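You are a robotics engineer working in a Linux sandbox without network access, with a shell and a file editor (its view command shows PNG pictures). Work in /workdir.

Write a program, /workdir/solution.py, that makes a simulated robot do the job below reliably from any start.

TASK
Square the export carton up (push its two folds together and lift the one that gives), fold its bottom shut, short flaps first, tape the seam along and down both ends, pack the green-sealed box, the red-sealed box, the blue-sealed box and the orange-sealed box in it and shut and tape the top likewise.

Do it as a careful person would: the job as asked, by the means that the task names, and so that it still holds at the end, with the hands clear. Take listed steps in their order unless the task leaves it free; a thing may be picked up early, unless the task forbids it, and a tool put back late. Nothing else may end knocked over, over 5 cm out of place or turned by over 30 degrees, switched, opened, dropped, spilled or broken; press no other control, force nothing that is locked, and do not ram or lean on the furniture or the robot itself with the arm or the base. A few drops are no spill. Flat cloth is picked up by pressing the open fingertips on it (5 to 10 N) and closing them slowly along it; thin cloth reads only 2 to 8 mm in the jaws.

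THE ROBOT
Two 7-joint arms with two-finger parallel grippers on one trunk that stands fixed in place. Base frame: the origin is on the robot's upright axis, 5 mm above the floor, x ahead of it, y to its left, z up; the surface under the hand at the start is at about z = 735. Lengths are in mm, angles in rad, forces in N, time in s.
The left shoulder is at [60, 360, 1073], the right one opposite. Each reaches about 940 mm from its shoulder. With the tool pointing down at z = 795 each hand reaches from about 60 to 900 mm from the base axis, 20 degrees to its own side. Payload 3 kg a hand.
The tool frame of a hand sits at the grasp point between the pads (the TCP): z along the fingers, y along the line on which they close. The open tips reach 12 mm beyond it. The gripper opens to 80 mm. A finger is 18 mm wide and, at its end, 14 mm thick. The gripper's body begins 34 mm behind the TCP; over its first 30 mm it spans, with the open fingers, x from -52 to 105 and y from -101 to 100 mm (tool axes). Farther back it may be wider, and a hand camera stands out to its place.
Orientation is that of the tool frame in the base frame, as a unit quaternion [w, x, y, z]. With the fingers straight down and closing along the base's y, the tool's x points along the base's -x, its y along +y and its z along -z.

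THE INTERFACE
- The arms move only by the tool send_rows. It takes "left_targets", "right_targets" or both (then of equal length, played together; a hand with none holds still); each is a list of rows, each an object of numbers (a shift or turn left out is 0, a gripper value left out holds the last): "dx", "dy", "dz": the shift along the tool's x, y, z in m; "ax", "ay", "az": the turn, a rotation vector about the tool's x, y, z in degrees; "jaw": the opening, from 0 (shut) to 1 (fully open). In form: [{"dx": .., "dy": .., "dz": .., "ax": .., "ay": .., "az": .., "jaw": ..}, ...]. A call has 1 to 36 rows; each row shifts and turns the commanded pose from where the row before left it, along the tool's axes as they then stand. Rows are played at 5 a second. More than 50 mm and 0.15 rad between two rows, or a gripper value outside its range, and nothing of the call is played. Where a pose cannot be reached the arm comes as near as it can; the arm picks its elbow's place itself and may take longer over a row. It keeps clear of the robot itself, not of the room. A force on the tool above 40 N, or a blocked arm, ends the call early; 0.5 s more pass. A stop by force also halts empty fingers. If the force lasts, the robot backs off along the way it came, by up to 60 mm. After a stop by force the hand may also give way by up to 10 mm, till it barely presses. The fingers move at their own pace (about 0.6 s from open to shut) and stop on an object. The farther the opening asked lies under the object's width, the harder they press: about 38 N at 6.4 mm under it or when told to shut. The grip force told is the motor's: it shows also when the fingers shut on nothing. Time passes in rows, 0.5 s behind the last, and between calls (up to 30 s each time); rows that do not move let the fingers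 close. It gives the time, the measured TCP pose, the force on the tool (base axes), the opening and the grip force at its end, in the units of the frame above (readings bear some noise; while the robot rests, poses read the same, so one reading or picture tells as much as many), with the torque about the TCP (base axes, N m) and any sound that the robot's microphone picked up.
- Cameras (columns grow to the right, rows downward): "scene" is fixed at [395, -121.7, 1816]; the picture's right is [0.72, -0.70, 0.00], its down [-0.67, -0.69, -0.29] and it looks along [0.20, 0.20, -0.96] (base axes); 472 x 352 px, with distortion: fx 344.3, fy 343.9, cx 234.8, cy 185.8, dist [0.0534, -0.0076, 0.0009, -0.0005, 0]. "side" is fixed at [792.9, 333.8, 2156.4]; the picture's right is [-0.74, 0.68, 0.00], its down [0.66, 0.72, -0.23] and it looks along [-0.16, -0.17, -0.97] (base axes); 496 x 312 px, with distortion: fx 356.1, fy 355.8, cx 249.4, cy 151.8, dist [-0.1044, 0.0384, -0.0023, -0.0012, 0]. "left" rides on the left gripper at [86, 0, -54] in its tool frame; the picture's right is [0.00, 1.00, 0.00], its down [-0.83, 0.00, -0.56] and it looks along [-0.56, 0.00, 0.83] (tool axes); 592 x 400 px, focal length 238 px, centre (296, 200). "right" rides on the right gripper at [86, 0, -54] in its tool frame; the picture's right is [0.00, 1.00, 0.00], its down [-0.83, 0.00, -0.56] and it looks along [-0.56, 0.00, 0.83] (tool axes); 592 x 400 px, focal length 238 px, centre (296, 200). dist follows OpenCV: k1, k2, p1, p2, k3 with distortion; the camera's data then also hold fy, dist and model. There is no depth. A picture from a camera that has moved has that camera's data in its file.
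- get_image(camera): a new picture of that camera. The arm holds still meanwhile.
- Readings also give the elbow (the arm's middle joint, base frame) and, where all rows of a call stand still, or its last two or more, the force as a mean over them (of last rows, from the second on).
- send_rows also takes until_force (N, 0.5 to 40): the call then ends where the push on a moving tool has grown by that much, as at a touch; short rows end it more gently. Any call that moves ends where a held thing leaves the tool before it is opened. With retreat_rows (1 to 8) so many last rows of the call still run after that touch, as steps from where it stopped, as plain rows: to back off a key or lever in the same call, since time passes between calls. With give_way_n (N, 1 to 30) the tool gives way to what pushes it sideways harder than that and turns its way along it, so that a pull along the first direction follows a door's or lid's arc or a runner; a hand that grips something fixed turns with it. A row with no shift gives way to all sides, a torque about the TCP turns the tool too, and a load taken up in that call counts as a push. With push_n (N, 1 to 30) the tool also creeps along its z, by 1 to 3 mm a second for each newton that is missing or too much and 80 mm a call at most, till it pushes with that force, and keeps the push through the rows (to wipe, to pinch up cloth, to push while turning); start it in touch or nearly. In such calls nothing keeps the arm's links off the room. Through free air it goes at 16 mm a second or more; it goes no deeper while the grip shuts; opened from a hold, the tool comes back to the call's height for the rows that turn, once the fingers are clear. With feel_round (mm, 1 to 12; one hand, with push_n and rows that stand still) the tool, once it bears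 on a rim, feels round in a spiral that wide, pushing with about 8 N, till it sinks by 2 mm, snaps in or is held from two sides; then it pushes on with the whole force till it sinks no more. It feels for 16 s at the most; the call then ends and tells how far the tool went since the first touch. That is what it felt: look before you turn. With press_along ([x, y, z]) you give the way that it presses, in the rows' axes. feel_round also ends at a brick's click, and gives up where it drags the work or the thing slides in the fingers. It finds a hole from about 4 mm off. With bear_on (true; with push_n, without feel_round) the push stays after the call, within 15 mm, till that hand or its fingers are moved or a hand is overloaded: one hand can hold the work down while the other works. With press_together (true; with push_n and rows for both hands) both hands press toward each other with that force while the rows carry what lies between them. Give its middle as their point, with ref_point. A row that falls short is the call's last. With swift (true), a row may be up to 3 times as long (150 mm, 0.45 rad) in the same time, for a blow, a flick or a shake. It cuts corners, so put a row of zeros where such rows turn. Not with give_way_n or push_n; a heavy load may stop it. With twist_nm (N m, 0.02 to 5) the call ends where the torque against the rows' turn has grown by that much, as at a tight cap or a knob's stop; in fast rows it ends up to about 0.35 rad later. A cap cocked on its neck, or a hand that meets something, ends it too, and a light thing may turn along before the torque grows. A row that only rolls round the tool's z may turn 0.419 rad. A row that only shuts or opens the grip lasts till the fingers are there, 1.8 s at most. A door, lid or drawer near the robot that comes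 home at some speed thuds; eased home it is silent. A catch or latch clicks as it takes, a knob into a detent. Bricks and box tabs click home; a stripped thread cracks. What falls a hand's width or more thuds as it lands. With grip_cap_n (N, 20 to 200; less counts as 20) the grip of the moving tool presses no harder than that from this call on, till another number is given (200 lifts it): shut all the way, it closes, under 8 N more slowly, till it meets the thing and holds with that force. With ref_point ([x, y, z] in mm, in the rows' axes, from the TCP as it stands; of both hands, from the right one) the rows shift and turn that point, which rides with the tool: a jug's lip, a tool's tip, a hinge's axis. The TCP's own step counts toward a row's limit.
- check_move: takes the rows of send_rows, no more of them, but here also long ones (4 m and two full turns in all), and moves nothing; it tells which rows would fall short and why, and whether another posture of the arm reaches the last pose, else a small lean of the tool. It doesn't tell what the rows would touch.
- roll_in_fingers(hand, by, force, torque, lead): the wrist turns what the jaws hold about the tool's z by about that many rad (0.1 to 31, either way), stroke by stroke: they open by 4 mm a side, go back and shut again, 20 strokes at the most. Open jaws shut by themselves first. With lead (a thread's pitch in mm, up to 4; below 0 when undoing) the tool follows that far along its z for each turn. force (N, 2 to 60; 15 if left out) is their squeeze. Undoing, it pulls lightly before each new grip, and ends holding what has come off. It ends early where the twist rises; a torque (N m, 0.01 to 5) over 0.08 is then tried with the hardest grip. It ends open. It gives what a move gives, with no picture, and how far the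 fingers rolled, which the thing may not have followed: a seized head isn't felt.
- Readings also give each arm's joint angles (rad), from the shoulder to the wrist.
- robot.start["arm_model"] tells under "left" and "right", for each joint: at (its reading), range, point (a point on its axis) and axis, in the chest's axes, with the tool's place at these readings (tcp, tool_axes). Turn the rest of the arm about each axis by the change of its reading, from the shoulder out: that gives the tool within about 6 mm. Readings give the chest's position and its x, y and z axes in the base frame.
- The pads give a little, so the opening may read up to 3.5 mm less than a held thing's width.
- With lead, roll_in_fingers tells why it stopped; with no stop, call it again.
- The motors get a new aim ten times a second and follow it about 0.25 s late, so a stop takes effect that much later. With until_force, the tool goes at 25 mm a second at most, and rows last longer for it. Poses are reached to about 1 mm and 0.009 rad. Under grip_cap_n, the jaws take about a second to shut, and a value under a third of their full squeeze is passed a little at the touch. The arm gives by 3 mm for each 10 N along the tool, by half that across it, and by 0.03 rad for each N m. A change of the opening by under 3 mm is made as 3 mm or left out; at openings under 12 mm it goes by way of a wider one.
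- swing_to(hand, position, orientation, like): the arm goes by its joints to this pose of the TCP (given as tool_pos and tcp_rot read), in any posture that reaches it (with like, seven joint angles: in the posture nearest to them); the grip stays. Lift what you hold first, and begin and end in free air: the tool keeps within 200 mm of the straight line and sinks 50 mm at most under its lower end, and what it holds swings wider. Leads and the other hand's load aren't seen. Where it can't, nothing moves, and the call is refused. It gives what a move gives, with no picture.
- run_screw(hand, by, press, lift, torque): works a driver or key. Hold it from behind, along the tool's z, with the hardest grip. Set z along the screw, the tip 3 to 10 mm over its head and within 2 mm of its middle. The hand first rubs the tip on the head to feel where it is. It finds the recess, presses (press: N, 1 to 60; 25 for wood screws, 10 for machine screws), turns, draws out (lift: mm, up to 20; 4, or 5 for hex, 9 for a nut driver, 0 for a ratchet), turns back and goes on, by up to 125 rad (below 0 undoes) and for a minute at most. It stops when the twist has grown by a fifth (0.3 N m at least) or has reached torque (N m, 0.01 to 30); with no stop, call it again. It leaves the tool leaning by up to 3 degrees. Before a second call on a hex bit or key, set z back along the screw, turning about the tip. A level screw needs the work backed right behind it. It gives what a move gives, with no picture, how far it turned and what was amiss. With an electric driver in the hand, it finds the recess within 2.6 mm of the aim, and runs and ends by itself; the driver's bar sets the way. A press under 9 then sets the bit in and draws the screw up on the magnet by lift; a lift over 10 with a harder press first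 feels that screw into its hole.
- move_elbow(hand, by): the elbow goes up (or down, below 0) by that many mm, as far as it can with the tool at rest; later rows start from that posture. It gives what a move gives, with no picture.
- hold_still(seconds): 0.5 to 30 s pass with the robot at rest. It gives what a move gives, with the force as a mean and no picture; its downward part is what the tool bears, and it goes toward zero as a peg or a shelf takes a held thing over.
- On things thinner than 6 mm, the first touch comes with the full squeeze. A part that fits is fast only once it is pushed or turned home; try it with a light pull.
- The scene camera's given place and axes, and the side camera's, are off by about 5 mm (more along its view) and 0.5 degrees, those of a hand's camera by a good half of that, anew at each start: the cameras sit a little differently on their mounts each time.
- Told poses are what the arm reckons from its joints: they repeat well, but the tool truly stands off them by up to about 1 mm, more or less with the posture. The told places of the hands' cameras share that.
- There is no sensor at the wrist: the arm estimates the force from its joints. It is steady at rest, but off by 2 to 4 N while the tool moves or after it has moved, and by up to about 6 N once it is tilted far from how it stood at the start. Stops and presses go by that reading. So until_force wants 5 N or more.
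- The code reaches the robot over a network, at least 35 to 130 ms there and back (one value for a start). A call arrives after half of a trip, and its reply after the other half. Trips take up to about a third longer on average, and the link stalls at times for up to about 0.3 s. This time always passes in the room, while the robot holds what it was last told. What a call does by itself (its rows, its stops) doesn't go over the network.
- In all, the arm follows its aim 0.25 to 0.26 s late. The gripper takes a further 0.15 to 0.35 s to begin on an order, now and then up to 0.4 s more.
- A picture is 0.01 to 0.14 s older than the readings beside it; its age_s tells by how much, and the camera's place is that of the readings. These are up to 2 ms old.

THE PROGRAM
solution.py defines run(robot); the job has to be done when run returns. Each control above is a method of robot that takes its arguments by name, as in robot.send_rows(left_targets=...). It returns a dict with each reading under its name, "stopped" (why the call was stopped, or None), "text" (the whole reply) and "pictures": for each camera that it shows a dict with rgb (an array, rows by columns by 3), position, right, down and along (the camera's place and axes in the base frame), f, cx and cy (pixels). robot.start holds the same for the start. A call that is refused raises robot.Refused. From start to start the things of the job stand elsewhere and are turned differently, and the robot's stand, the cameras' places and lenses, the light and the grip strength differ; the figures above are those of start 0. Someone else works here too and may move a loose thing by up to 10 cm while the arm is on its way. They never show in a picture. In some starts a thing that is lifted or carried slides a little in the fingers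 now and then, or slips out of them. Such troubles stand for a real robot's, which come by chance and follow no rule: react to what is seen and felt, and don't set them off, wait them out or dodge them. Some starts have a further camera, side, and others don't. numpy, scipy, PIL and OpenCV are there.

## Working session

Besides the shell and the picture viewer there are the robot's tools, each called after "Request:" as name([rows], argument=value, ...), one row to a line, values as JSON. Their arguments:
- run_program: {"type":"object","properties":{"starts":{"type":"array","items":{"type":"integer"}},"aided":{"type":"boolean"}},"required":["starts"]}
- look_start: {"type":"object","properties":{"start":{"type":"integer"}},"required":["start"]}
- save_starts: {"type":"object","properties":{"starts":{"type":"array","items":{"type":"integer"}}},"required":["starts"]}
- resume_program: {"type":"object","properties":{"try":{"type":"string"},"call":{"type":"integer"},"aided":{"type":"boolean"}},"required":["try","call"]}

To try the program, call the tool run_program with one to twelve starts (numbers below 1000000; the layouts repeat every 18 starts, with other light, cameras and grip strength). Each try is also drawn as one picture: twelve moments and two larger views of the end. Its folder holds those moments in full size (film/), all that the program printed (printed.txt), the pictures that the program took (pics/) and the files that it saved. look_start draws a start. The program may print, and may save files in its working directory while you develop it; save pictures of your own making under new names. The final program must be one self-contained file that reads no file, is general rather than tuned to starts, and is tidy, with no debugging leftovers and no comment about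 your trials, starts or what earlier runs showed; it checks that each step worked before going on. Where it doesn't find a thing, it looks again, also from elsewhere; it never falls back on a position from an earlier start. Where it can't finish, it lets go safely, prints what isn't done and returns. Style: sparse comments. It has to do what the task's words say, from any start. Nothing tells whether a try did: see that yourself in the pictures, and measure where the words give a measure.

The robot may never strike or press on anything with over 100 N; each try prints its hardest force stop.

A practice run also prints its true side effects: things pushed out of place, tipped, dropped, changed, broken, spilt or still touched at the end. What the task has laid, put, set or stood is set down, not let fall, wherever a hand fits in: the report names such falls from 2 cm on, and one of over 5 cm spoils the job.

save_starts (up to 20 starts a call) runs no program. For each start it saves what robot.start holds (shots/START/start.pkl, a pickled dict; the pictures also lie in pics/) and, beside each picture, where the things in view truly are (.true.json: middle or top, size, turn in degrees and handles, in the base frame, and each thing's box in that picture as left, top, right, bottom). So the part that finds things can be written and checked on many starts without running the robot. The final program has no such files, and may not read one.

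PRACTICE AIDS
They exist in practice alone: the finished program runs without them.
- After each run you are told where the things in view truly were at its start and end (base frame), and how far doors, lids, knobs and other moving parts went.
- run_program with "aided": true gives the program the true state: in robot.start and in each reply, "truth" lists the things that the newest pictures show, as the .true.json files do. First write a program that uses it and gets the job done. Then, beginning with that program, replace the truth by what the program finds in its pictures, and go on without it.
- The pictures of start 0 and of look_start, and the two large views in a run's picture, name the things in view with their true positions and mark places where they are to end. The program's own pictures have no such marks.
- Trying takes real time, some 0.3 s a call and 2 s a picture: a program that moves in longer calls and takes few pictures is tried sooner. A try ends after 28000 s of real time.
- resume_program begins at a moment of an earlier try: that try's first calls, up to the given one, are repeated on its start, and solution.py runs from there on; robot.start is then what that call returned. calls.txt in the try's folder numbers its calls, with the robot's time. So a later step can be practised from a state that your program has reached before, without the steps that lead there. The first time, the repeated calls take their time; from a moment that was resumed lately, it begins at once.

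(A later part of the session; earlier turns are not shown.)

```bash
cd /workdir && sed -n 420,751p src/g_job.py; cat src/h_run.py
```

```text
        self.close_in(self.over_gun, self.see_gun)
        self.hover_over_gun()

    def grip_gun(self, lie=FACE_UP):
        hands, rest, hold = self.hands, Site(*self.gun, self.table), on_fallen_gun(lie)
        hands.move(rest, left=raised(hold, 55) + (50,), step=20)
        hands.move(rest, left=hold, step=10)
        self.gun_taken = True
        require(abs(hands.grip("left", 200) - 22) < 3, "the gun's handle is not in the fingers")
        self.gun_seat = self.see_gun_slide()
        hands.move(rest, left=raised(hold, 100), step=15)

    def take_gun(self):
        self.close_in(self.hover_over_gun, self.see_gun)
        self.gun_home = self.gun_home if self.tries else self.gun
        self.grip_gun()
        self.check_gun()

    def check_gun(self):
        self.gun_slide = self.see_gun_slide() - self.gun_seat
        require(abs(self.gun_slide).max() < 15, "the gun slid too far in the fingers")

    def put_gun_back(self):
        hands, home = self.hands, Site(*self.gun_home, self.table)
        self.gun = self.gun_home
        if np.linalg.norm(home.local(hands.aim["left"][0])) > 180:
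            hands.swing("left", self.gun_aloft())
        self.hover_over_gun(np.clip(self.see_gun_slide()[0] - 15, 0, 20))
        hands.move(home, left=raised(on_gun(), -1), step=5, until_force=20)
        hands.release("left", 50)
        hands.move(home, left=raised(on_gun(), 100) + (80,), step=20)
        require(self.see_gun() < 50, "the gun did not stay where it was put")
        self.gun_taken = False
        hands.swing("left", self.gun_aloft())

    def see_fallen_gun(self):
        """How the gun lies, and whether that is sure. If it is not found, the next look goes elsewhere."""
        for _ in range(3):
            point, shots = vec(*self.gun[:2], self.table + 170), []
            for aside in min(70, self.room.within(self.room.wall, point) - 170) - vec(0, 140):
                self.view_from_above("left", point + aside * Y)
                shots += self.shots("left")
                shots[-1].leave_out(carton_model(self.lie, self.table)(self.carton))
            lie, self.gun, likeness = find_fallen_gun(shots, self.gun, self.table)
            if likeness < 0.25:
                self.gun = self.site.world(rot(Z, next(self.bearings)) @ X * 260) * FLAT
            elif likeness > 0.65 or np.linalg.norm((self.gun - point)[:2]) < 60:
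                return lie, likeness > 0.55
        raise Trouble("the tape gun is not in view")

    def drag_gun(self, lie, shift):
        """Press the fingertips on the roll and draw it along; a gun on edge topples that way."""
        hands, top = self.hands, Site(*self.gun).world(fallen(GUN_ROLL, lie)) * FLAT + 55 * Z
        start = self.bench.pose(poking(self.room, hands.models["left"], [top + 70 * Z, top, top + shift]))
        hands.travel(Site(), self.table + 340, left=raised(start, 60))
        hands.move(left=start, step=12)
        require(self.feel_down("left", 85), "the fingertips did not meet the gun")
        pressing = hands.aim["left"][0] - 3 * Z
        hands.move(left=[(pressing, start[1]), (pressing + shift, start[1])], step=8)
        self.gun = self.gun + shift

    def stand_gun_on_its_roll(self):
        hands, spot = self.hands, Site(*rolling_over_place(self.room, self.hands.models), self.table)
        hands.swing("left", spot.pose(raised(gun_on_its_roll(), 220)))
        hands.move(spot, left=raised(gun_on_its_roll(), 30), step=20)
        self.feel_down("left", 35, 6)
        hands.release("left", 80)
        hands.move(left=withdrawn(hands.aim["left"], 70), step=8)
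        self.gun = spot.origin * FLAT

    def recover_gun(self):
        """Bring a gun that has slipped out of the fingers back to its place, face up."""
        self.inspect()
        self.park_right()
        self.room.blocks[:-1] = [(self.site, (-110, -80, 0), (110, 80, self.rim + 50))]
        for _ in range(10):
            lie, sure = self.see_fallen_gun()
            if sure and lie == FACE_UP and np.linalg.norm((self.gun - self.gun_home) * vec(1, 1, 2)) < 30:
                self.gun_taken = False
                return
            shift = gun_shift(self.room, self.hands.models, self.gun, lie, 0 if sure else 80)
            if shift.any():
                self.drag_gun(lie, shift)
            elif lie in ON_EDGE:
                self.drag_gun(lie, rot(Z, self.gun[2]) @ Y * 90 * sin(lie[0]))
            else:
                self.hover_over_gun(height=300)
                self.grip_gun(lie)
                self.hands.rise(self.table + 340, step=20)
                (self.put_gun_back if lie == FACE_UP else self.stand_gun_on_its_roll)()
        raise Trouble("the tape gun could not be laid back")

    def roll(self, *track, step=3):
        """Take the roller through places (x, z, steep) in the plane of the seam."""
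        self.move(left=[self.roller(*place) for place in track], step=step, turn=2)

    def stick(self, place, inward):
        """Roll to the place; dab it harder and harder unless the tape is heard to unroll."""
        dabs = [(place - 6 * inward, place + depth * inward, place - 6 * inward) for depth in range(6, 17, 2)]
        for track in [(place,)] + dabs:
            self.roll(*track, step=3 if len(track) == 1 else 45)
            heard, self.hands.heard = self.hands.heard, ""
            require("snap" not in heard, "the tape tore")
            if "rip" in heard:
                return True
        return False

    def tape_wall(self, start, depths, steep):
        def twist():
            return self.hands.read("left", "torque") @ self.site.axes[:, 1]

        self.roll((start, depths[0], steep))
        end, free = np.sign(start), twist()
        for x in start - end * np.arange(1.5, 15, 1.5):
            self.roll((x, depths[0], steep))
            if end * (free - twist()) > 0.25:
                break
        for z in depths:
            require(self.stick(vec(x, z, steep), -end * X), "the tape does not stick to the carton's end")
            self.roll((x, z, steep))

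    def tape_seam(self, places, z, free):
        """Keep up the roller's push along the seam, and give the height at which it ends."""
        stuck = [True]
        for x in places:
            stuck.append(self.stick(vec(x, z, np.interp(x, (-96, -55, 96), (95, 86, 56))), vec(0, -0.4, 0)))
            require(any(stuck[-2:]), "the tape does not stick to the seam")
            z += np.clip(0.3 * (self.hands.read("left", "force")[2] - free - 7.5), -1.2, 1.2)
        return z

    def draw_gun_off(self):
        place, turn = self.hands.aim["left"]
        if abs(self.site.local(place)[1]) < 80 and turn[2, 2] > -0.5:
            off = 5 * np.sign(self.site.local(place)[0])
            self.hands.move(left=[(place + self.site.axes @ shift, turn) for shift in ((off, 20, 10), (off, 120, 45))], step=12)
            self.move(left=self.roller(100, 50, 90, 130), step=15)

    def lay_tape(self):
        """Roll the tape up the near end, along the seam and down the far end, and tip the gun onto its blade there."""
        hands, places = self.hands, np.linspace(-96, 96, 12)

        def holder(x, y, z):
            return holding_down(vec(x, y, self.rim + BOARD + z), *((-90, 45) if y else (-45, 30)))

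        self.close_in(lambda: self.move(right=station(-Y, self.rim)), lambda: self.see_carton("right"))
        self.move(right=holder(40, 0, 80))
        self.move(right=holder(40, 0, -9), step=8)
        self.set_folds(90, 90)
        self.take_gun()
        hands.swing("left", self.gun_aloft())
        hands.swing("left", self.site.pose(self.roller(-135, 60, 90, 125)))
        self.check_gun()
        self.move(left=[self.roller(-135, 20, 90, 110), self.roller(-132, -20, 92, 60), self.roller(-128, -56, 95)], step=15)
        hands.heard = ""
        self.tape_wall(-124, (-56, -32, -12), 95)
        self.roll((-119, 6, 95), (-112, 13, 95), (-101, 13, 95))
        free = hands.read("left", "force")[2]
        z = self.tape_seam(places[:3], 6, free)
        self.move(right=[holder(40, 0, 40), holder(0, -62, 25)], step=15)
        self.move(right=holder(0, -62, -9), step=5)
        self.tape_seam(places[3:], z, free)
        self.roll((102, 13, 56), (114, 13, 56), (124, 5, 56), (129, -8, 48))
        self.tape_wall(129, (-12, -32, -52), 40)
        self.roll((122, -52, 50), (118, -52, 63))
        self.tape_laid = True
        self.draw_gun_off()

    def tape(self):
        if self.gun_taken:
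            self.recover_gun()
        if not self.tape_laid:
            self.bring_to_work()
            self.reach_for_gun()
            self.lay_tape()
            self.put_gun_back()
        self.tape_laid = False
        self.check_tape()

    def check_tape(self):
        self.inspect()
        self.hands.travel(self.site, self.rim + 130, **both(lambda side: over_end(self.rim, side)))
        shots = self.shots()
        self.stations()
        seam = grid(np.linspace(-88, 88, 6), (0,), (self.rim + BOARD,))
        require(np.max([tape_tint(shot, self.site, seam) for shot in shots], axis=0).min() > 0.15, "the seam is not taped over")
        for shot, side in zip(shots, SIDES.values()):
            end = grid((-side * (LENGTH / 2 + BOARD),), (0,), self.rim - vec(15, 38))
            require(tape_tint(shot, self.site, end).min() > 0.06, "the tape does not run down both ends")

    # turning over and packing

    def turn_over(self):
        hands = self.hands
        self.bring_to_work()
        low, high = 101 * Z, 128 * Z

        def holds(middle, roll, gap):
            return both(lambda side: squeezing(side, middle, roll, gap))

        for hand, pose in holds(high + 170 * Z, 0, 50).items():
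            hands.swing(hand, self.site.pose(pose))
        self.move(**holds(high + 60 * Z, 0, 20), step=20)
        self.move(**holds(high, 0, 15), step=20)
        self.move(**holds(high, 0, -4.5), step=4)
        require(self.squeeze() @ Y > 6, "the carton is not between the hands")
        air = vec(15, 0, 300)
        stages = [(high + 20 * Z, 0), (air, 0)] + [(air, roll) for roll in range(6, 181, 6)] + [(low + 15 * Z, 180)]
        self.move(**both(lambda side: [squeezing(side, *stage, -4.5) for stage in stages]), step=10)
        self.move(**holds(low - Z, 180, -4.5), step=2)
        self.lie = "upright"
        self.set_folds(0, 0)
        self.move(**holds(low, 180, 15), step=4)
        self.move(**both(lambda side: [squeezing(side, low + 60 * Z, 180, 20), squeezing(side, air, 180, 50)]), step=20)
        for hand, side in SIDES.items():
            hands.swing(hand, self.site.pose(station(side * Y, self.rim + 30)))
        self.inspect()

    def plan_pick(self, seal):
        """The hand and its poses at the box, lifting it and over the carton.

        It leans and grips off the middle only as far as its reach and the carton's flaps demand.
        """
        top, turn = self.boxes[seal]
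        edges, plans = rim_points(carton_model(self.lie, self.table)(np.r_[self.carton[:5], self.folds])).reshape(-1, 1, 3), []
        for hand, end, (lean, offset) in itertools.product(("right", "left"), (0, 180),
                                                           ((0, 10), (0, 32), (8, 15), (16, 20), (24, 24))):
            out, depth = rot(Z, turn + end) @ X, max(0, 8 - lean / 2)
            grasp = top - offset * out - depth * Z, leaning(out, -lean)
            clear = grasp[0] + 145 * Z - 2 * lean * out
            reach = (clear - self.hands.models[hand].points[0]) * FLAT
            aloft = clear + 105 * Z - unit(reach) * max(0, np.linalg.norm(reach) - 680 - 2 * lean)
            way = [grasp, raised(grasp, 45), (clear, grasp[1]), (aloft, grasp[1])]
            forearm = abs(self.site.local(self.hands.models[hand].forearm(grasp)))
            gap = np.linalg.norm(np.maximum(forearm - (LENGTH / 2, WIDTH / 2, RIM_OVER), 0), axis=1).min() - 45
            balls = hand_balls([raised(grasp, up) for up in (0, 20, 40)])
            to_flaps = (np.linalg.norm(edges - balls[:, :3], axis=2) - balls[:, 3]).min()
            for out in (-X, X):
                inside = (lean / 2 - 4 - offset) * out + (BOX_TOP + 4 - depth) * Z, leaning(out, -lean)
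                spare = self.spare(hand, way + [self.site.pose(raised(inside, up)) for up in (0, 246)])
                worth = min(spare, gap / 2 - 4, 12) + min(to_flaps, 15) / 4
                worth -= lean / 6 + offset / 20 + 3 * (hand == "left") + out[0] / 4
                plans.append((worth, hand, way, inside))
        return max(plans, key=lambda plan: plan[0])[1:]

    def pack(self, seal):
        hands, count = self.hands, SEALS.index(seal)
        if self.tries:
            self.inspect()
            if self.is_packed(seal):
                return
        hand = self.plan_pick(seal)[0]
        other = "left" if hand == "right" else "right"
        hands.travel(self.site, 340, **{other: viewing(100 * Z, rot(Z, 20 * SIDES[other]) @ Y * SIDES[other], 20, 520)})
        self.close_in(lambda: self.view_from_above(hand, self.boxes[seal][0]),
                      lambda: self.see_box(self.shots(hand), seal, self.boxes[seal][0], 130))
        chosen, way, inside = self.plan_pick(seal)
        require(chosen == hand, "the box now lies better for the other hand")
        hands.swing(hand, way[3])
        hands.move(**{hand: [way[2] + (46,), way[1]]}, step=15)
        hands.move(**{hand: way[0]}, step=8)
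        require(21 < hands.grip(hand, 20) < 28, f"the {seal}-sealed box is not in the fingers")
        hands.move(**{hand: way[1]}, step=8)
        hands.move(**{hand: way[2:]}, step=20)
        self.track_carton(other)

        def at(y, z):
            return inside[0] + vec(0, y, z), inside[1]

        # Each box first shoves those before it to the wall, then backs off to leave the fingers room.
        shove = min(60 - 25 * count, 35)
        final = shove - 21
        self.move(**{hand: at(-52, 246)}, step=25)
        for entry in (-52, -58):
            self.move(**{hand: at(entry, 140)}, step=20)
            if not self.feel_down(hand, 26, 10):
                break
        else:
            raise Trouble("there is no gap for the box")
        self.move(**{hand: [at(-48, 70), at(-44, 40)]}, step=10)
        self.move(**{hand: [at(-36, 22), at(shove, 22), at(final, 22)]}, step=5)
        self.feel_down(hand, 23, 12)
        hands.release(hand, 29)
        self.move(**{hand: [at(final, 40), at(0, 170)]}, step=15)
        require(self.is_packed(seal, hand), f"the {seal}-sealed box is not in the carton")

    def is_packed(self, seal, *hands):
        return any(find_box(shot, seal, self.site.world((BOX_TOP + 4) * Z), 70)[2] > 0.2 for shot in self.shots(*hands))

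    def back_off(self):
        """Set down what is held and take both hands up."""
        hands = self.hands
        if self.gun_taken and "left" in hands.loaded:
            with contextlib.suppress(*self.failures):
                if hands.jaw("left") > 15:
                    self.draw_gun_off()
                    self.park_right()
                    self.put_gun_back()
            if self.gun_taken:
                self.gun = hands.pose("left")[0] * FLAT
        for hand in list(hands.loaded):
            hands.loaded.discard(hand)
            if hands.jaw(hand) > 2:
                self.feel_down(hand, hands.aim[hand][0][2] - self.table - 25)
            hands.release(hand, hands.jaw(hand) + 20)
        hands.rise(self.table + 340, step=15)

    def attempt(self, name, step):
        for self.tries in range(6):
            try:
                step()
                return True
            except self.failures as trouble:
                print(f"Trying to {name}: {trouble}")
            for _ in range(3):
                with contextlib.suppress(*self.failures):
                    self.back_off()
                    break
        return False

    def steps(self):
        def shut(end):
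            return [(f"fold the short {end} flaps", self.fold_short_flaps),
                    (f"fold the long {end} flaps", self.fold_long_flaps), (f"tape the {end}", self.tape)]

        return [("find the carton", self.find_carton), ("find the tape gun", self.find_gun),
                ("find the boxes", self.find_boxes), ("choose a place to work", self.map_room),
                ("square the carton up", self.square_up), ("stand it bottom up", self.stand_up),
                ("spread the long bottom flaps", self.spread_long_flaps), *shut("bottom"),
                ("turn the carton over", self.turn_over), ("spread the long top flaps", self.spread_long_flaps),
                *[(f"pack the {seal}-sealed box", functools.partial(self.pack, seal)) for seal in SEALS], *shut("top")]



def run(robot):
    job = Job(robot)
    steps = job.steps()
    for done, (name, step) in enumerate(steps):
        if not job.attempt(name, step):
            print("Not done:", "; ".join(name for name, _ in steps[done:]))
            return
    print("The carton is packed and taped.")
```

```bash
cd /workdir && cat src/a_base.py src/e_poses.py; cat dev/c4.py dev/c5.py
```

```text
"""Erect a flat carton, tape its bottom, pack four sealed boxes in it and tape its top.

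Lengths are in mm and angles in degrees. A pose is (position, rotation matrix[, jaw opening]).
"""
import contextlib
import functools
import itertools
import re

import cv2
import numpy as np
from scipy import ndimage
from scipy.spatial.transform import Rotation

X, Y, Z = np.eye(3)
FLAT = np.array([1.0, 1.0, 0.0])
SIDES = {"left": 1, "right": -1}
SEALS = ("green", "red", "blue", "orange")

LENGTH, WIDTH, HEIGHT, FLAP, BOARD = 209.5, 149.5, 151.0, 75.0, 3.5
HALF_FLAT, FLAT_TOP = (LENGTH + WIDTH) / 2, 13.1
BOX_TOP = 130.0
TIP, PALM = 12.0, 34.0
CAMERA, CAMERA_VIEW = np.array([86.0, 0.0, -54.0]), np.array([-0.56, 0.0, 0.83])
RIM_OVER, RIM_UPRIGHT = FLAP + HEIGHT, HEIGHT + 1.2
GUN_WRIST = -190.0
GUN_HUB, GUN_GRIP, GUN_ROLLER = np.array([[37.0, 9.8, 53.4], [-40.0, -17.5, 29.0], [141.5, -50.5, 29.0]])
GUN_ROLL, GUN_HANDLE = np.array([[37.0, 9.8, 29.0], [-87.5, -17.5, 29.0]])
# Ways for the gun to lie: roll, pitch and the height of its middle.
FACE_UP, PLATE_UP, ON_EDGE = (0, 0, 29), (180, 3, 27), [(90, 7, 46), (-90, 22, 50), (-90, 0, 65), (-90, -20, 77)]


class Trouble(Exception):
    """A step did not work."""


def require(condition, otherwise):
    if not condition:
        raise Trouble(otherwise)


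def vec(*values):
    return np.array(values, float)


def unit(v):
    return v / np.linalg.norm(v)


def sin(angle):
    return np.sin(np.radians(angle))


def cos(angle):
    return np.cos(np.radians(angle))


def heading(v):
    return np.degrees(np.arctan2(v[1], v[0]))


def wrap(angle, period=360):
    return (angle + period / 2) % period - period / 2


def rot(axis, angle):
    return Rotation.from_rotvec(axis * np.radians(angle)).as_matrix()


def frame(z, x):
    z = unit(z)
    x = unit(x - z * (z @ x))
    return np.c_[x, np.cross(z, x), z]


def grid(*axes):
    return np.array(list(itertools.product(*axes)), float)


def raised(pose, by):
    return (pose[0] + Z * by,) + tuple(pose[1:])


def withdrawn(pose, by):
    return pose[0] - by * pose[1][:, 2], pose[1]


# ---------------------------------------------------------------- hand poses, each in its thing's frame

def leaning(out, lean):
    """Fingers down, with the wrist leant and the camera turned towards out."""
    return frame(-Z * cos(lean) - out * sin(lean), out)


def viewing(target, out, lean, distance):
    turn = leaning(out, lean)
    return target - turn @ (CAMERA + distance * CAMERA_VIEW), turn, 80


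def slope(angle):
    return vec(cos(angle), 0, sin(angle))


def pusher(fold, lean):
    """Both open fingers against the fold that stays on the table."""
    turn = leaning(X, -lean)
    return fold + (16 * sin(lean) + lean ** 2 / 600) * Z - turn @ vec(9, 0, TIP), turn, 80


def lifter(point, lean, jaw):
    """Jaws astride the fold that rises, the outer fingertip at the point."""
    turn = frame(-slope(90 - lean), Y)
    return point - turn @ vec(0, jaw / 2, TIP), turn, jaw


def astride(fold, corner, rise, lean, jaw):
    """One fingertip on each of the two walls that meet in the fold; the long one rises by rise."""
    short, long = -slope(corner + rise), -slope(rise)
    short_face, long_face = BOARD * slope(corner + rise - 90), BOARD * slope(rise + 90)
    depth = np.linalg.lstsq(np.c_[short, -long], jaw * slope(-lean) - short_face + long_face, rcond=None)[0][0]
    return lifter(fold + depth * short + short_face, lean, jaw)


def tipping(edge, angle):
    """Pinching the upper flap of a sleeve that lies along y and is tipped up about its far lower edge."""
    turn = rot(-X, angle)
    return edge + turn @ vec(0, -276, LENGTH + 1.5 * BOARD), turn @ frame(Y, X)


def station(out, rim):
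    return out * 150 + (rim + 160) * Z, leaning(out, 12), 80


def over_end(rim, side):
    out = rot(Z, 75) @ Y * side
    return out * 138 + (rim + 70) * Z, leaning(out, 0), 80


def on_flap(hinge, out, fold, radius, lean, inside=False, back=0):
    turn = leaning(out, lean)
    face, up = out * cos(fold) + Z * sin(fold), Z * cos(fold) - out * sin(fold)
    if not inside and fold < -lean:
        return hinge + FLAP * up + BOARD * face + turn @ vec(9 + back, 0, FLAP - radius - TIP), turn, 60
    face, back = (-face, back) if inside else (face, back + BOARD)
    return hinge + radius * up + back * face + turn @ vec(9 * np.sign(face @ turn[:, 0]), 0, -TIP), turn, 60


def in_long_flap(rim, side, fold, back=0):
    return on_flap(vec(0, side * WIDTH / 2, rim), side * Y, fold, 62, np.interp(fold, (-40, 0), (20, 14)), True, back)


def on_long_flap(rim, side, fold, back=0):
    radius = np.interp(fold, (-50, 0, 30, 90), (62, 52, 54, 42))
    lean = np.interp(fold, (-15, 0, 40, 90), (0, 5, 18, 25))
    return on_flap(vec(-20 * side, side * WIDTH / 2, rim), side * Y, fold, radius, lean, back=back)


def on_short_flap(rim, side, fold, back=0):
    radius, lean = np.interp(fold, (50, 135, 165), (60, 40, 32)), np.interp(fold, (20, 100, 150), (6, 22, 12))
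    return on_flap(vec(-side * LENGTH / 2, 0, rim - BOARD), -side * X, fold, radius, lean, back=back)


def on_walls(rim, side, inside, gap):
    """Fingertips inside the middle of a long wall, or outside and astride a corner."""
    if inside:
        return on_flap(vec(0, side * WIDTH / 2, rim), side * Y, 0, -13, 12, True, gap - 4)[:2] + (20,)
    corner = side * vec(LENGTH, WIDTH, 0) / 2 + rim * Z
    return on_flap(corner, side * unit(FLAT), 0, -16, 25, False, gap - 18)[:2] + (40,)


def holding_down(point, bearing, lean):
    turn = leaning(rot(Z, bearing) @ X, lean)
    return point - turn @ vec(9, 0, TIP), turn, 80


def squeezing(side, middle, roll, gap):
    """The left hand lies level and rolls the carton; the right one is its pivot."""
    wall = WIDTH / 2 + BOARD + gap
    if side < 0:
        turn = leaning(-Y, 45)
        return middle - wall * Y - turn @ vec(-9, 0, TIP), turn, 0
    camera, dip = rot(Y, roll) @ -Z, -6 * cos(roll)
    turn = frame(-Y * cos(dip) - camera * sin(dip), camera)
    return middle + (wall + abs(9 * sin(dip))) * Y - turn @ (TIP * Z), turn, 60


def on_gun(droop=0, slide=0):
    return GUN_GRIP - slide * X, leaning(X, -16 - droop)


def on_fallen_gun(lie):
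    """A plate that lies uppermost covers the usual place of the grip."""
    return fallen(on_gun(slide=20 * (lie == PLATE_UP))[0], lie), on_gun()[1]


def gun_on_its_roll():
    """Holding a gun that was picked up plate up, turned to stand on its roll with the handle clear of the table."""
    gun = rot(Y, 24) @ rot(X, -90)
    return 55 * Z + gun @ (on_gun(slide=20)[0] - GUN_ROLL), gun @ rot(X, 180) @ on_gun()[1]


def rolling(roller, steep, hold=on_gun()):
    """Holding the gun upright over the seam, its roller at the given point and its handle rising by steep.

    A low handle is also swung a little towards the arm, which would not reach it otherwise.
    """
    gun = rot(Z, np.interp(steep, (40, 56), (12, 0))) @ frame(Y, -slope(steep))
    return roller + gun @ (hold[0] - GUN_ROLLER) + 2.5 * Z, gun @ hold[1]


def custom(job):
    h=job.hands; rim=job.rim
    def tell(tag):
        h.robot.get_image(camera='scene'); t=h.robot.truth
        try: c,R,a=true_carton(t); print('T',tag,I(job.site.local(c)),round(heading(R[:,0]@job.site.axes)),a,[(n[:8],round(v['now'])) for n,v in sorted(t.items()) if 'bottom flap' in n])
        except Exception as e: print('T',tag,'?')
    job.bring_to_work(); tell('start')
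    folds=np.linspace(25,150,9)
    job.move(**both(lambda side:station(rot(Z,45)@Y*side,rim-20)),step=20); tell('st')
    job.move(**both(lambda side:raised(on_short_flap(rim,side,0,15),60)),step=20); tell('above')
    job.move(**both(lambda side:on_short_flap(rim,side,0,15)),step=20); tell('beside')
    for f in(0,10,25,40): job.move(**both(lambda side:on_short_flap(rim,side,f)),step=5); tell(f)
def custom(job):
    h=job.hands; rim=job.rim
    def tell(tag):
        h.robot.get_image(camera='scene'); t=h.robot.truth
        try: c,R,a=true_carton(t); print('T',tag,I(job.site.local(c)),round(heading(R[:,0]@job.site.axes)),a,[(n[:8],round(v['now'])) for n,v in sorted(t.items()) if 'bottom flap' in n])
        except Exception as e: print('T',tag,'?')
    job.carton[:3]=[495.9510120734255, 174.51379363278872, -15.64290656451022]
    h.aim=both(lambda side:job.site.pose(on_short_flap(rim,side,0,15))[:2])
    P=h.paths(both(lambda side: [job.site.pose(on_short_flap(rim, side, fold)) for fold in np.linspace(25,150,9)]),5,7)
    for a,b in((0,36),):
        h.move(**{k:v[a:b] for k,v in P.items()},step=5.1,until_force=3.6); tell(b); c,R,_=true_carton(h.robot.truth); print(job.site.axes.T@R*57)
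    print([I(job.site.local(h.pose(k)[0])) for k in SIDES],[(job.site.axes.T@h.pose(k)[1][:,1]*57).round(1) for k in SIDES]); job.shots()
```

```bash
cd /workdir && cat src/b_move.py; sed -n 1,168p src/f_room.py
```

```text
# ---------------------------------------------------------------- moving

class Site:
    """A frame that stands on the table."""

    def __init__(self, x=0.0, y=0.0, turn=0.0, z=0.0):
        self.origin, self.axes = vec(x, y, z), rot(Z, turn)

    def world(self, points):
        return self.origin + points @ self.axes.T

    def local(self, points):
        return (points - self.origin) @ self.axes

    def pose(self, pose):
        return (self.world(pose[0]), self.axes @ pose[1]) + tuple(pose[2:])


class ArmModel:
    def __init__(self, start, hand):
        model, chest = start["arm_model"][hand], vec(*start["chest position"])
        self.rest, self.limits = vec(*model["at"]), np.array(model["range"]).T
        self.points, self.axes = np.array(model["point"]) + chest, np.array([unit(vec(*a)) for a in model["axis"]])
        self.tool, self.tool_axes = vec(*model["tcp"]) + chest, np.array(model["tool_axes"]).T
        self.roll_sign = np.sign(self.axes[6] @ self.tool_axes[:, 2])

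    def forward(self, joints):
        turn, shift, points, axes = np.eye(3), np.zeros(3), [], []
        steps = Rotation.from_rotvec(self.axes * (joints - self.rest)[:, None]).as_matrix()
        for point, axis, step in zip(self.points, self.axes, steps):
            points.append(turn @ point + shift)
            axes.append(turn @ axis)
            shift, turn = shift + turn @ (point - step @ point), turn @ step
        return turn @ self.tool + shift, turn @ self.tool_axes, np.array(points), np.array(axes)

    def posture(self, pose, wrist=None):
        """Joint angles for the pose, and the degrees left to the nearest limit (below 0: no reach).

        The elbow is up, unless the last joint's angle is given.
        """
        bearing = heading(pose[0] - 200 * pose[1][:, 2] - self.points[0]) * self.axes[0, 2]
        if wrist is None:
            joints, free = np.radians(vec(bearing, 0, 0, 115, 0, 60, 0)), np.arange(7) != 2
            level = self.forward(joints)[1].T @ pose[1]
            joints[6] = self.roll_sign * np.arctan2(level[1, 0] - level[0, 1], level[0, 0] + level[1, 1])
        else:
            joints, free = np.radians(vec(bearing, 30, 0, 125, 0, 5, wrist)), np.arange(7) != 6
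        for _ in range(25):
            tool, turn, points, axes = self.forward(joints)
            miss = np.r_[(pose[0] - tool) / 300, Rotation.from_matrix(pose[1] @ turn.T).as_rotvec()]
            slopes = np.r_[np.cross(axes, tool - points).T / 300, axes.T] * free
            step = slopes.T @ np.linalg.solve(slopes @ slopes.T + 1e-3 * np.eye(6), miss)
            joints += step / max(1, abs(step).max() / 0.4)
            if abs(miss).max() < 1e-3:
                break
        middle = self.limits[:, 6].mean()
        joints[6] = middle + wrap(joints[6] - middle, 2 * np.pi)
        spare = np.degrees(np.r_[joints - self.limits[0], self.limits[1] - joints, joints[3] - 0.6].min())
        return joints, spare if abs(miss).max() < 0.005 else -20 - 100 * abs(miss).max()

    def forearm(self, pose):
        """Points about 45 mm under the skin of the forearm, which bulges towards the robot's middle."""
        _, _, points, axes = self.forward(self.posture(pose)[0])
        back, bulge = unit(points[3] - points[5]), -np.sign(self.points[0, 1]) * axes[5]
        return points[5] + np.array([(0, 0), (0, 80), (100, 70), (220, 0)]) @ (back, bulge)

    def lifted(self, pose, height, reach=760):
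        """The pose at no less than this height, shifted to or from the shoulder as far as the elbow demands."""
        place = np.maximum(pose[0], (-np.inf, -np.inf, height))
        arm = place - 210 * pose[1][:, 2] - self.points[0]
        excess = np.linalg.norm(arm) - np.clip(np.linalg.norm(arm), 255, reach) if place[2] > pose[0][2] else 0
        return place - 1.2 * excess * unit(arm * FLAT), pose[1]


class Hands:
    def __init__(self, robot):
        self.robot, self.reply = robot, robot.start
        self.models = {hand: ArmModel(robot.start, hand) for hand in SIDES}
        self.aim = {hand: self.pose(hand) for hand in SIDES}
        self.loaded = set()
        self.heard = ""

    def read(self, hand, name):
        return np.array(self.reply[f"{hand}_{name}"], float)

    def pose(self, hand):
        return self.read(hand, "tool_pos"), Rotation.from_quat(np.roll(self.read(hand, "tcp_rot"), -1)).as_matrix()

    def jaw(self, hand):
        return float(self.read(hand, "gripper_width"))

    def wait(self, seconds):
        self.reply = self.robot.hold_still(seconds=seconds)

    def paths(self, ways, step, turn):
        """Cut the hands' waypoints into equally many short steps; rolls go the way the wrist allows."""
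        paths = {hand: [self.aim[hand]] for hand in ways}
        wrists = {hand: model.roll_sign * (self.read(hand, "joint angles")[6] - model.limits[:, 6].mean())
                  for hand, model in self.models.items()}
        for i in range(max(map(len, ways.values()))):
            legs, count = {}, 1
            for hand, way in ways.items():
                start, goal = paths[hand][-1], way[min(i, len(way) - 1)]
                change = start[1].T @ goal[1]
                lean = np.cross(Z, change[:, 2])
                lean *= np.arctan2(np.linalg.norm(lean), change[2, 2]) / (np.linalg.norm(lean) + 1e-12)
                roll = (Rotation.from_rotvec(-lean) * Rotation.from_matrix(change)).as_rotvec()[2]
                if abs(roll) > 0.6 and abs(wrists[hand] + roll) > np.pi:
                    roll -= 2 * np.pi * np.sign(roll)
                wrists[hand] += roll
                legs[hand] = start, goal, lean, roll
                count = max(count, np.linalg.norm(goal[0] - start[0]) / step,
                            np.degrees(np.linalg.norm(lean + roll * Z)) / turn)
            for hand, (start, goal, lean, roll) in legs.items():
                for part in np.linspace(0, 1, int(np.ceil(count - 1e-6)) + 1)[1:]:
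                    change = Rotation.from_rotvec(lean * part) * Rotation.from_rotvec(Z * roll * part)
                    paths[hand].append((start[0] + (goal[0] - start[0]) * part, start[1] @ change.as_matrix()) + goal[2:])
        return {hand: path[1:] for hand, path in paths.items()}

    def rows(self, hand, path):
        rows = []
        for before, pose in zip([self.aim[hand]] + path, path):
            shift = (pose[0] - before[0]) @ before[1] / 1000
            turn = np.degrees(Rotation.from_matrix(before[1].T @ pose[1]).as_rotvec())
            values = np.r_[shift, turn, np.clip(pose[2:], 0, 80) / 80].tolist()
            rows.append(dict(zip(("dx", "dy", "dz", "ax", "ay", "az", "jaw"), values)))
        return rows

    def move(self, site=Site(), left=None, right=None, step=35, turn=7, **options):
        """Go through poses given in the site's frame. Tells whether an awaited touch ended the move."""
        ways = {hand: [site.pose(pose) for pose in (way if isinstance(way, list) else [way])]
                for hand, way in zip(SIDES, (left, right)) if way is not None}
        may_go_on = step <= 10 and "until_force" not in options
        for _ in range(12):
            paths = self.paths(ways, step, turn)
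            targets = {f"{hand}_targets": self.rows(hand, path[:36]) for hand, path in paths.items()}
            self.reply = self.robot.send_rows(**targets, **options)
            self.heard += self.reply["text"].partition("heard:")[2].split("\n")[0]
            stop, short = self.reply["stopped"] or "", re.search(r"out of reach.*", self.reply["text"])
            cut = stop or short and short.group()
            self.aim.update({hand: self.pose(hand) if cut else path[:36][-1][:2] for hand, path in paths.items()})
            if "as was asked" in stop:
                return True
            if "passed its limit" in stop and may_go_on:
                may_go_on = False
            elif stop and "left the tool" not in stop or any(f"({hand} hand)" in stop for hand in self.loaded):
                self.halt(stop)
            done = int(re.search(r"\d+", cut).group()) if cut else 36
            for hand, path in paths.items():
                give = (25 if path[done:] else 12) + 0.6 * np.linalg.norm(self.read(hand, "force"))
                if not stop and np.linalg.norm(self.pose(hand)[0] - path[:done][-1][0]) > give:
                    self.halt(f"the {hand} hand fell short of its pose")
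                ways[hand] = path[done:]
            if not all(ways.values()):
                return False
        return self.halt("the way is out of reach")

    def halt(self, reason):
        self.aim = {hand: self.pose(hand) for hand in SIDES}
        raise Trouble(reason)

    def swing(self, hand, pose, wrist=None):
        """Go through free air by the joints, so that the elbow ends where it should."""
        joints = self.models[hand].posture(pose, wrist)[0]
        if abs(joints - self.read(hand, "joint angles")).max() > 0.2:
            with contextlib.suppress(self.robot.Refused):
                self.reply = self.robot.swing_to(hand=hand, position=pose[0].tolist(), like=joints.tolist(),
                                                 orientation=np.roll(Rotation.from_matrix(pose[1]).as_quat(), 1).tolist())
                stop = self.reply["stopped"]
                self.aim[hand] = self.pose(hand) if stop else pose[:2]
                return require(not stop, stop)
        return self.move(**{hand: pose[:2]})

    def rise(self, height, hands=SIDES, **pace):
        ways = {hand: [self.models[hand].lifted(pose, min(pose[0][2] + 50, height), np.inf),
                       self.models[hand].lifted(pose, height)]
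                for hand, pose in self.aim.items() if hand in hands and pose[0][2] < height - 5}
        if ways:
            self.move(**ways, **pace)

    def travel(self, site, height, **goals):
        """Rise to a height over the table, go across and come down to the goals."""
        def room_for(hand):
            return min(np.linalg.norm(goals[hand][0] - pose[0]) for other, pose in self.aim.items() if other != hand)

        goals, height = {hand: site.pose(goal) for hand, goal in goals.items()}, site.origin[2] + height
        self.rise(height, goals)
        for hand in sorted(goals, key=room_for, reverse=True):
            self.swing(hand, self.models[hand].lifted(goals[hand], height))
        self.move(**goals)

    def grip(self, hand, force):
        self.move(**{hand: self.aim[hand] + (0,)}, grip_cap_n=force)
        self.loaded.add(hand)
        return self.jaw(hand)

    def release(self, hand, jaw):
        self.loaded.discard(hand)
        self.move(**{hand: [self.aim[hand] + (jaw,)] * 4})


def both(pose_for):
    return {hand: pose_for(side) for hand, side in SIDES.items()}


# ---------------------------------------------------------------- choosing places to work

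HAND_BALLS = np.r_[grid((0,), (-45, 45), (-5,), (15,)), grid((0,), (-75, -38, 0, 38, 75), (-60, -78), (27,)),
                   [[-38, 0, -55, 20], [88, 0, -60, 21], [0, 0, -135, 48], [0, 0, -215, 70]]]
GUN_PARTS = ((-154, -30, 0), (-20, -5, 46)), ((-25, -46, 0), (92, 65, 58)), ((80, -63, 0), (154, 10, 58))
STAND_PART = (-97, -120, 0), (97, 120, BOX_TOP)
PICKING_ROOM = (-45, -190, 0), (45, 190, 230)


def hand_balls(poses):
    return np.concatenate([np.c_[pose[0] + HAND_BALLS[:, :3] @ pose[1].T, HAND_BALLS[:, 3]] for pose in poses])


def slab_balls(half_length, half_width, height):
    return grid(np.linspace(-half_length, half_length, 13), np.linspace(-half_width, half_width, 11), (height,), (0,))


FLAT_BALLS = slab_balls(HALF_FLAT, HEIGHT / 2 + FLAP, 8)


class Room:
    """The table's front edge, the wall at its left and what stands on it."""

    def __init__(self, shots, table, carton, gun, stand):
        self.table = table
        self.blocks = [(gun, *part) for part in GUN_PARTS] + [(stand, *STAND_PART)]
        self.corner = vec(150, -600)
        cells = grid(np.arange(150, 1150, 10), np.arange(-600, 1000, 10), (table,)).reshape(100, 160, 3)
        known = [carton] + [site.world(block(vec(*low) - 15, vec(*high) + 15)) for site, low, high in self.blocks]
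        bare, other = np.zeros((2, 100, 160), bool)
        for shot in shots:
            for faces in known:
                shot.leave_out(faces)
            seen, warm = shot.at(shot.open, cells) > 0.99, shot.at(cv2.blur(shot.warm, (5, 5)), cells)
            bare |= seen & (warm < -0.19)
            other |= seen & (warm > -0.1)
        bare = ndimage.binary_opening(bare, iterations=2)
        pieces = ndimage.label(bare | ~other)[0]
        top = cells[bare & (pieces == np.bincount(pieces[bare]).argmax())]
        sides = min((rot(Z, turn)[:, :2] * vec(-1, 1) for turn in range(-15, 16)),
                    key=lambda normals: ((top - vec(650, 100, 0)) @ normals).max(axis=0).sum())
        self.front, self.wall = ((normal, (top @ normal).max()) for normal in sides.T)
        other &= ~bare & (self.within(self.front, cells) > 40) & (self.within(self.wall, cells) > 40)
        self.others = ndimage.distance_transform_edt(~ndimage.binary_opening(other, iterations=2)) * 10

    @staticmethod
    def within(border, points):
        return border[1] - points @ border[0]

    def clearance(self, balls, places, *more_blocks):
        """The least gap round balls (x, y, z, radius) that are set down at each place (x, y, heading)."""
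        turns = Rotation.from_rotvec(np.radians(places[:, 2:]) * Z).as_matrix()
        points = balls[:, :3] @ turns.transpose(0, 2, 1) + (places * FLAT + self.table * Z)[:, None]
        cell = np.clip(np.int32(np.round((points[..., :2] - self.corner) / 10)), 0, np.array(self.others.shape) - 1)
        gaps = [self.within(self.wall, points) + 10, self.others[cell[..., 0], cell[..., 1]] + 0.25 * balls[:, 2]]
        for site, low, high in (*self.blocks, *more_blocks):
            outside = np.maximum(low - site.local(points), site.local(points) - high)
            gaps.append(np.linalg.norm(np.maximum(outside, 0), axis=-1)
                        + np.minimum(outside[..., :2].max(axis=-1), 0) * (outside[..., 2] <= 0))
        return (np.min(gaps, axis=0) - balls[:, 3]).min(axis=1)


def best_place(room, models, places, balls, poses, worth):
    """The place that leaves most room round the hands and at the joints' limits."""
    balls = np.r_[balls, hand_balls(poses["left"] + poses["right"])]
    worth = worth - 30 * np.exp(-room.clearance(balls, places) / 8)
    best, best_worth = places[0], -np.inf
    for i in 0, *np.argsort(-worth)[:300]:
        if worth[i] <= best_worth:
            break
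        site = Site(*places[i], room.table)
        spare = min(models[hand].posture(site.pose(pose))[1] for hand in SIDES for pose in poses[hand])
        if worth[i] - 30 * np.exp(-spare / 5) > best_worth:
            best, best_worth = places[i], worth[i] - 30 * np.exp(-spare / 5)
    return best


def opening_place(room, models, here):
    places = np.r_[[here], grid(np.arange(440, 660, 20), np.arange(0, 300, 20), (here[2], -138, -125, -110))]
    places = places[(room.within(room.front, places * FLAT) > 140) & (abs(places[:, 2] + 114) < 31)]
    poses = {"left": [pusher(-HALF_FLAT * X, 5), pusher(-135 * X, 43), pusher(-150 * X + 100 * Z, 20)],
             "right": [lifter(vec(HALF_FLAT + 10, 0, 8), 12, 60), lifter(vec(HALF_FLAT, 0, 14), 25, 56),
                       lifter(vec(80, 0, 280), 34, 28), lifter(vec(110, 0, 380), 0, 0)]}
    change = abs(places - here)
    effort = np.linalg.norm(change, axis=1) / 150 + 3 * change.any(axis=1) + 2 * (change[:, 2] > 0)
    return best_place(room, models, places, FLAT_BALLS, poses, -effort)


def sliding_way(room, here, goal):
    """Places along two straight legs that take the flat carton to the goal clear of other things."""
    vias = grid(range(-140, 101, 20), range(-120, 121, 20), (-0.5, 0, 0.5)) * vec(1, 1, goal[2] - here[2]) + (here + goal) / 2
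    vias = vias[room.within(room.front, vias * FLAT) > 80]
    ways = np.concatenate([np.linspace(here, vias, 8), np.linspace(vias, goal, 8)[1:]])
    gaps = room.clearance(FLAT_BALLS, ways.reshape(-1, 3)).reshape(len(ways), -1)
    cost = np.exp(-gaps / 8).sum(axis=0) + np.linalg.norm(np.diff(ways, axis=0), axis=2).sum(axis=0) / 500
    return ways[:, cost.argmin()]


def dragging_hands(room, models, way):
    """A fingertip of each hand on the flat carton, to slide and turn it."""
    choices = []
    for spots in itertools.permutations(grid((-125, -70, 70, 125), (-110, -55, 55, 110), (TIP,)), 2):
        across = spots[0] - spots[1]
        apart = min((rot(Z, place[2]) @ across)[1] for place in way)
        if apart < 120:
            continue
        lean = max(4, (260 - np.linalg.norm(across)) / 8)
        poses = {hand: (spot, leaning(side * unit(across), lean), 0) for (hand, side), spot in zip(SIDES.items(), spots)}
        gap = room.clearance(hand_balls(poses.values()), way).min()
        spare = min(models[hand].posture(Site(*place, room.table).pose(raised(poses[hand], up)))[1]
                    for hand, place, up in itertools.product(SIDES, way[::7], (0, 130)))
        worth = min(apart, 230) + 6 * min(gap, 20) + 10 * min(spare, 8) - Site(*way[0]).world(spots[1])[0] / 10
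        choices.append((worth, poses))
    return max(choices, key=lambda choice: choice[0])[1]


def squaring_place(room, models, work):
    places = grid(np.arange(410, 560, 15), np.arange(0, 260, 15), (work[2] - 155,))
    places = places[room.within(room.front, places * FLAT) > 50]
    poses = {"left": [tipping(vec(-75, 149 - back, 0), 0) for back in (0, 50)],
             "right": [lifter(vec(15, 0, 350), 0, 30), lifter(vec(15, 0, 145), 0, 30), lifter(vec(-155, 0, 215), -10, 30)]}
    balls = np.r_[slab_balls(170, 155, 60), slab_balls(160, 155, 10)]
    return best_place(room, models, places, balls, poses, -np.linalg.norm((places - work + 60 * X)[:, :2], axis=1) / 100)


def work_place(room, models):
    places = grid(np.arange(450, 561, 15), np.arange(40, 261, 20), np.arange(-32, -11, 4))
    places = places[room.within(room.front, places * FLAT) > 135]
    poses = both(lambda side: [squeezing(side, 128 * Z, 0, 20), squeezing(side, 101 * Z, 180, 20),
                               raised(on_short_flap(RIM_OVER, side, 0, 15), 45),
                               on_short_flap(RIM_UPRIGHT, side, 0, 15), in_long_flap(RIM_UPRIGHT, side, -90)])
    poses["left"] += [rolling(vec(x, 0, rim - 54), steep, on_gun(10)) for rim in (RIM_OVER, RIM_UPRIGHT)
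                      for x, steep in ((-128, 95), (130, 40))]
    poses["left"] += [Site(turn=-155).pose(tipping(-106 * Y, 36)), rolling(vec(125, 120, RIM_UPRIGHT), 63, on_gun(10))]
    poses["right"].append(holding_down(vec(0, -62, RIM_OVER), -90, 45))
    to_picking = room.clearance(slab_balls(112, 80, 200), places, (room.blocks[-1][0], *PICKING_ROOM))
    return best_place(room, models, places, slab_balls(110, 80, 10), poses, -30 * np.exp(-to_picking / 8))


def gun_shift(room, models, gun, lie, least):
    """How to slide a fallen gun so that it can be gripped or toppled."""
    shifts = grid(range(-180, 181, 30), range(-180, 181, 30), (0,))
    ways = np.linalg.norm(shifts, axis=1)
    allowed = (ways >= least) & ((ways == 0) | (room.within(room.front, gun * FLAT + shifts) > 120))
    balls = np.r_[slab_balls(150, 60, 30) + (0, 85 * sin(lie[0]), 0, 0), hand_balls([on_fallen_gun(lie)])]
    poses = {"left": [(vec(-100, 0, 130), leaning(rot(Z, 180 - gun[2]) @ X, 0))], "right": []}
    return best_place(room, models, gun + shifts[allowed], balls, poses, -(ways / 40 + 4 * (ways > 0))[allowed]) - gun


def rolling_over_place(room, models):
    places = grid(np.arange(400, 800, 50), np.arange(200, 700, 50), np.arange(-180, 180, 30))
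    places = places[room.within(room.front, places * FLAT) > 200]
    hold = gun_on_its_roll()
    balls = np.r_[slab_balls(190, 110, 30) - (65, 80, 0, 0), hand_balls([withdrawn(hold, 130)])]
    return best_place(room, models, places, balls, {"left": [hold, withdrawn(hold, 70), raised(hold, 220)], "right": []}, 0)


def poking(room, model, points):
    """The shut fingertips at the first point, leant and turned as room and reach allow at all the points."""
    choices = []
    for bearing, lean in itertools.product(range(0, 360, 30), range(-40, 41, 20)):
        turn = leaning(rot(Z, bearing) @ X, lean)
        way = [(point - turn @ (TIP * Z), turn, 0) for point in points]
        spare = min(model.posture(raised(pose, room.table))[1] for pose in (way[0], way[-1]))
        choices.append((min(room.clearance(hand_balls(way), np.zeros((1, 3)))[0], 2 * spare, 30) - abs(lean) / 5, way[0]))
    return max(choices, key=lambda choice: choice[0])[1]
```

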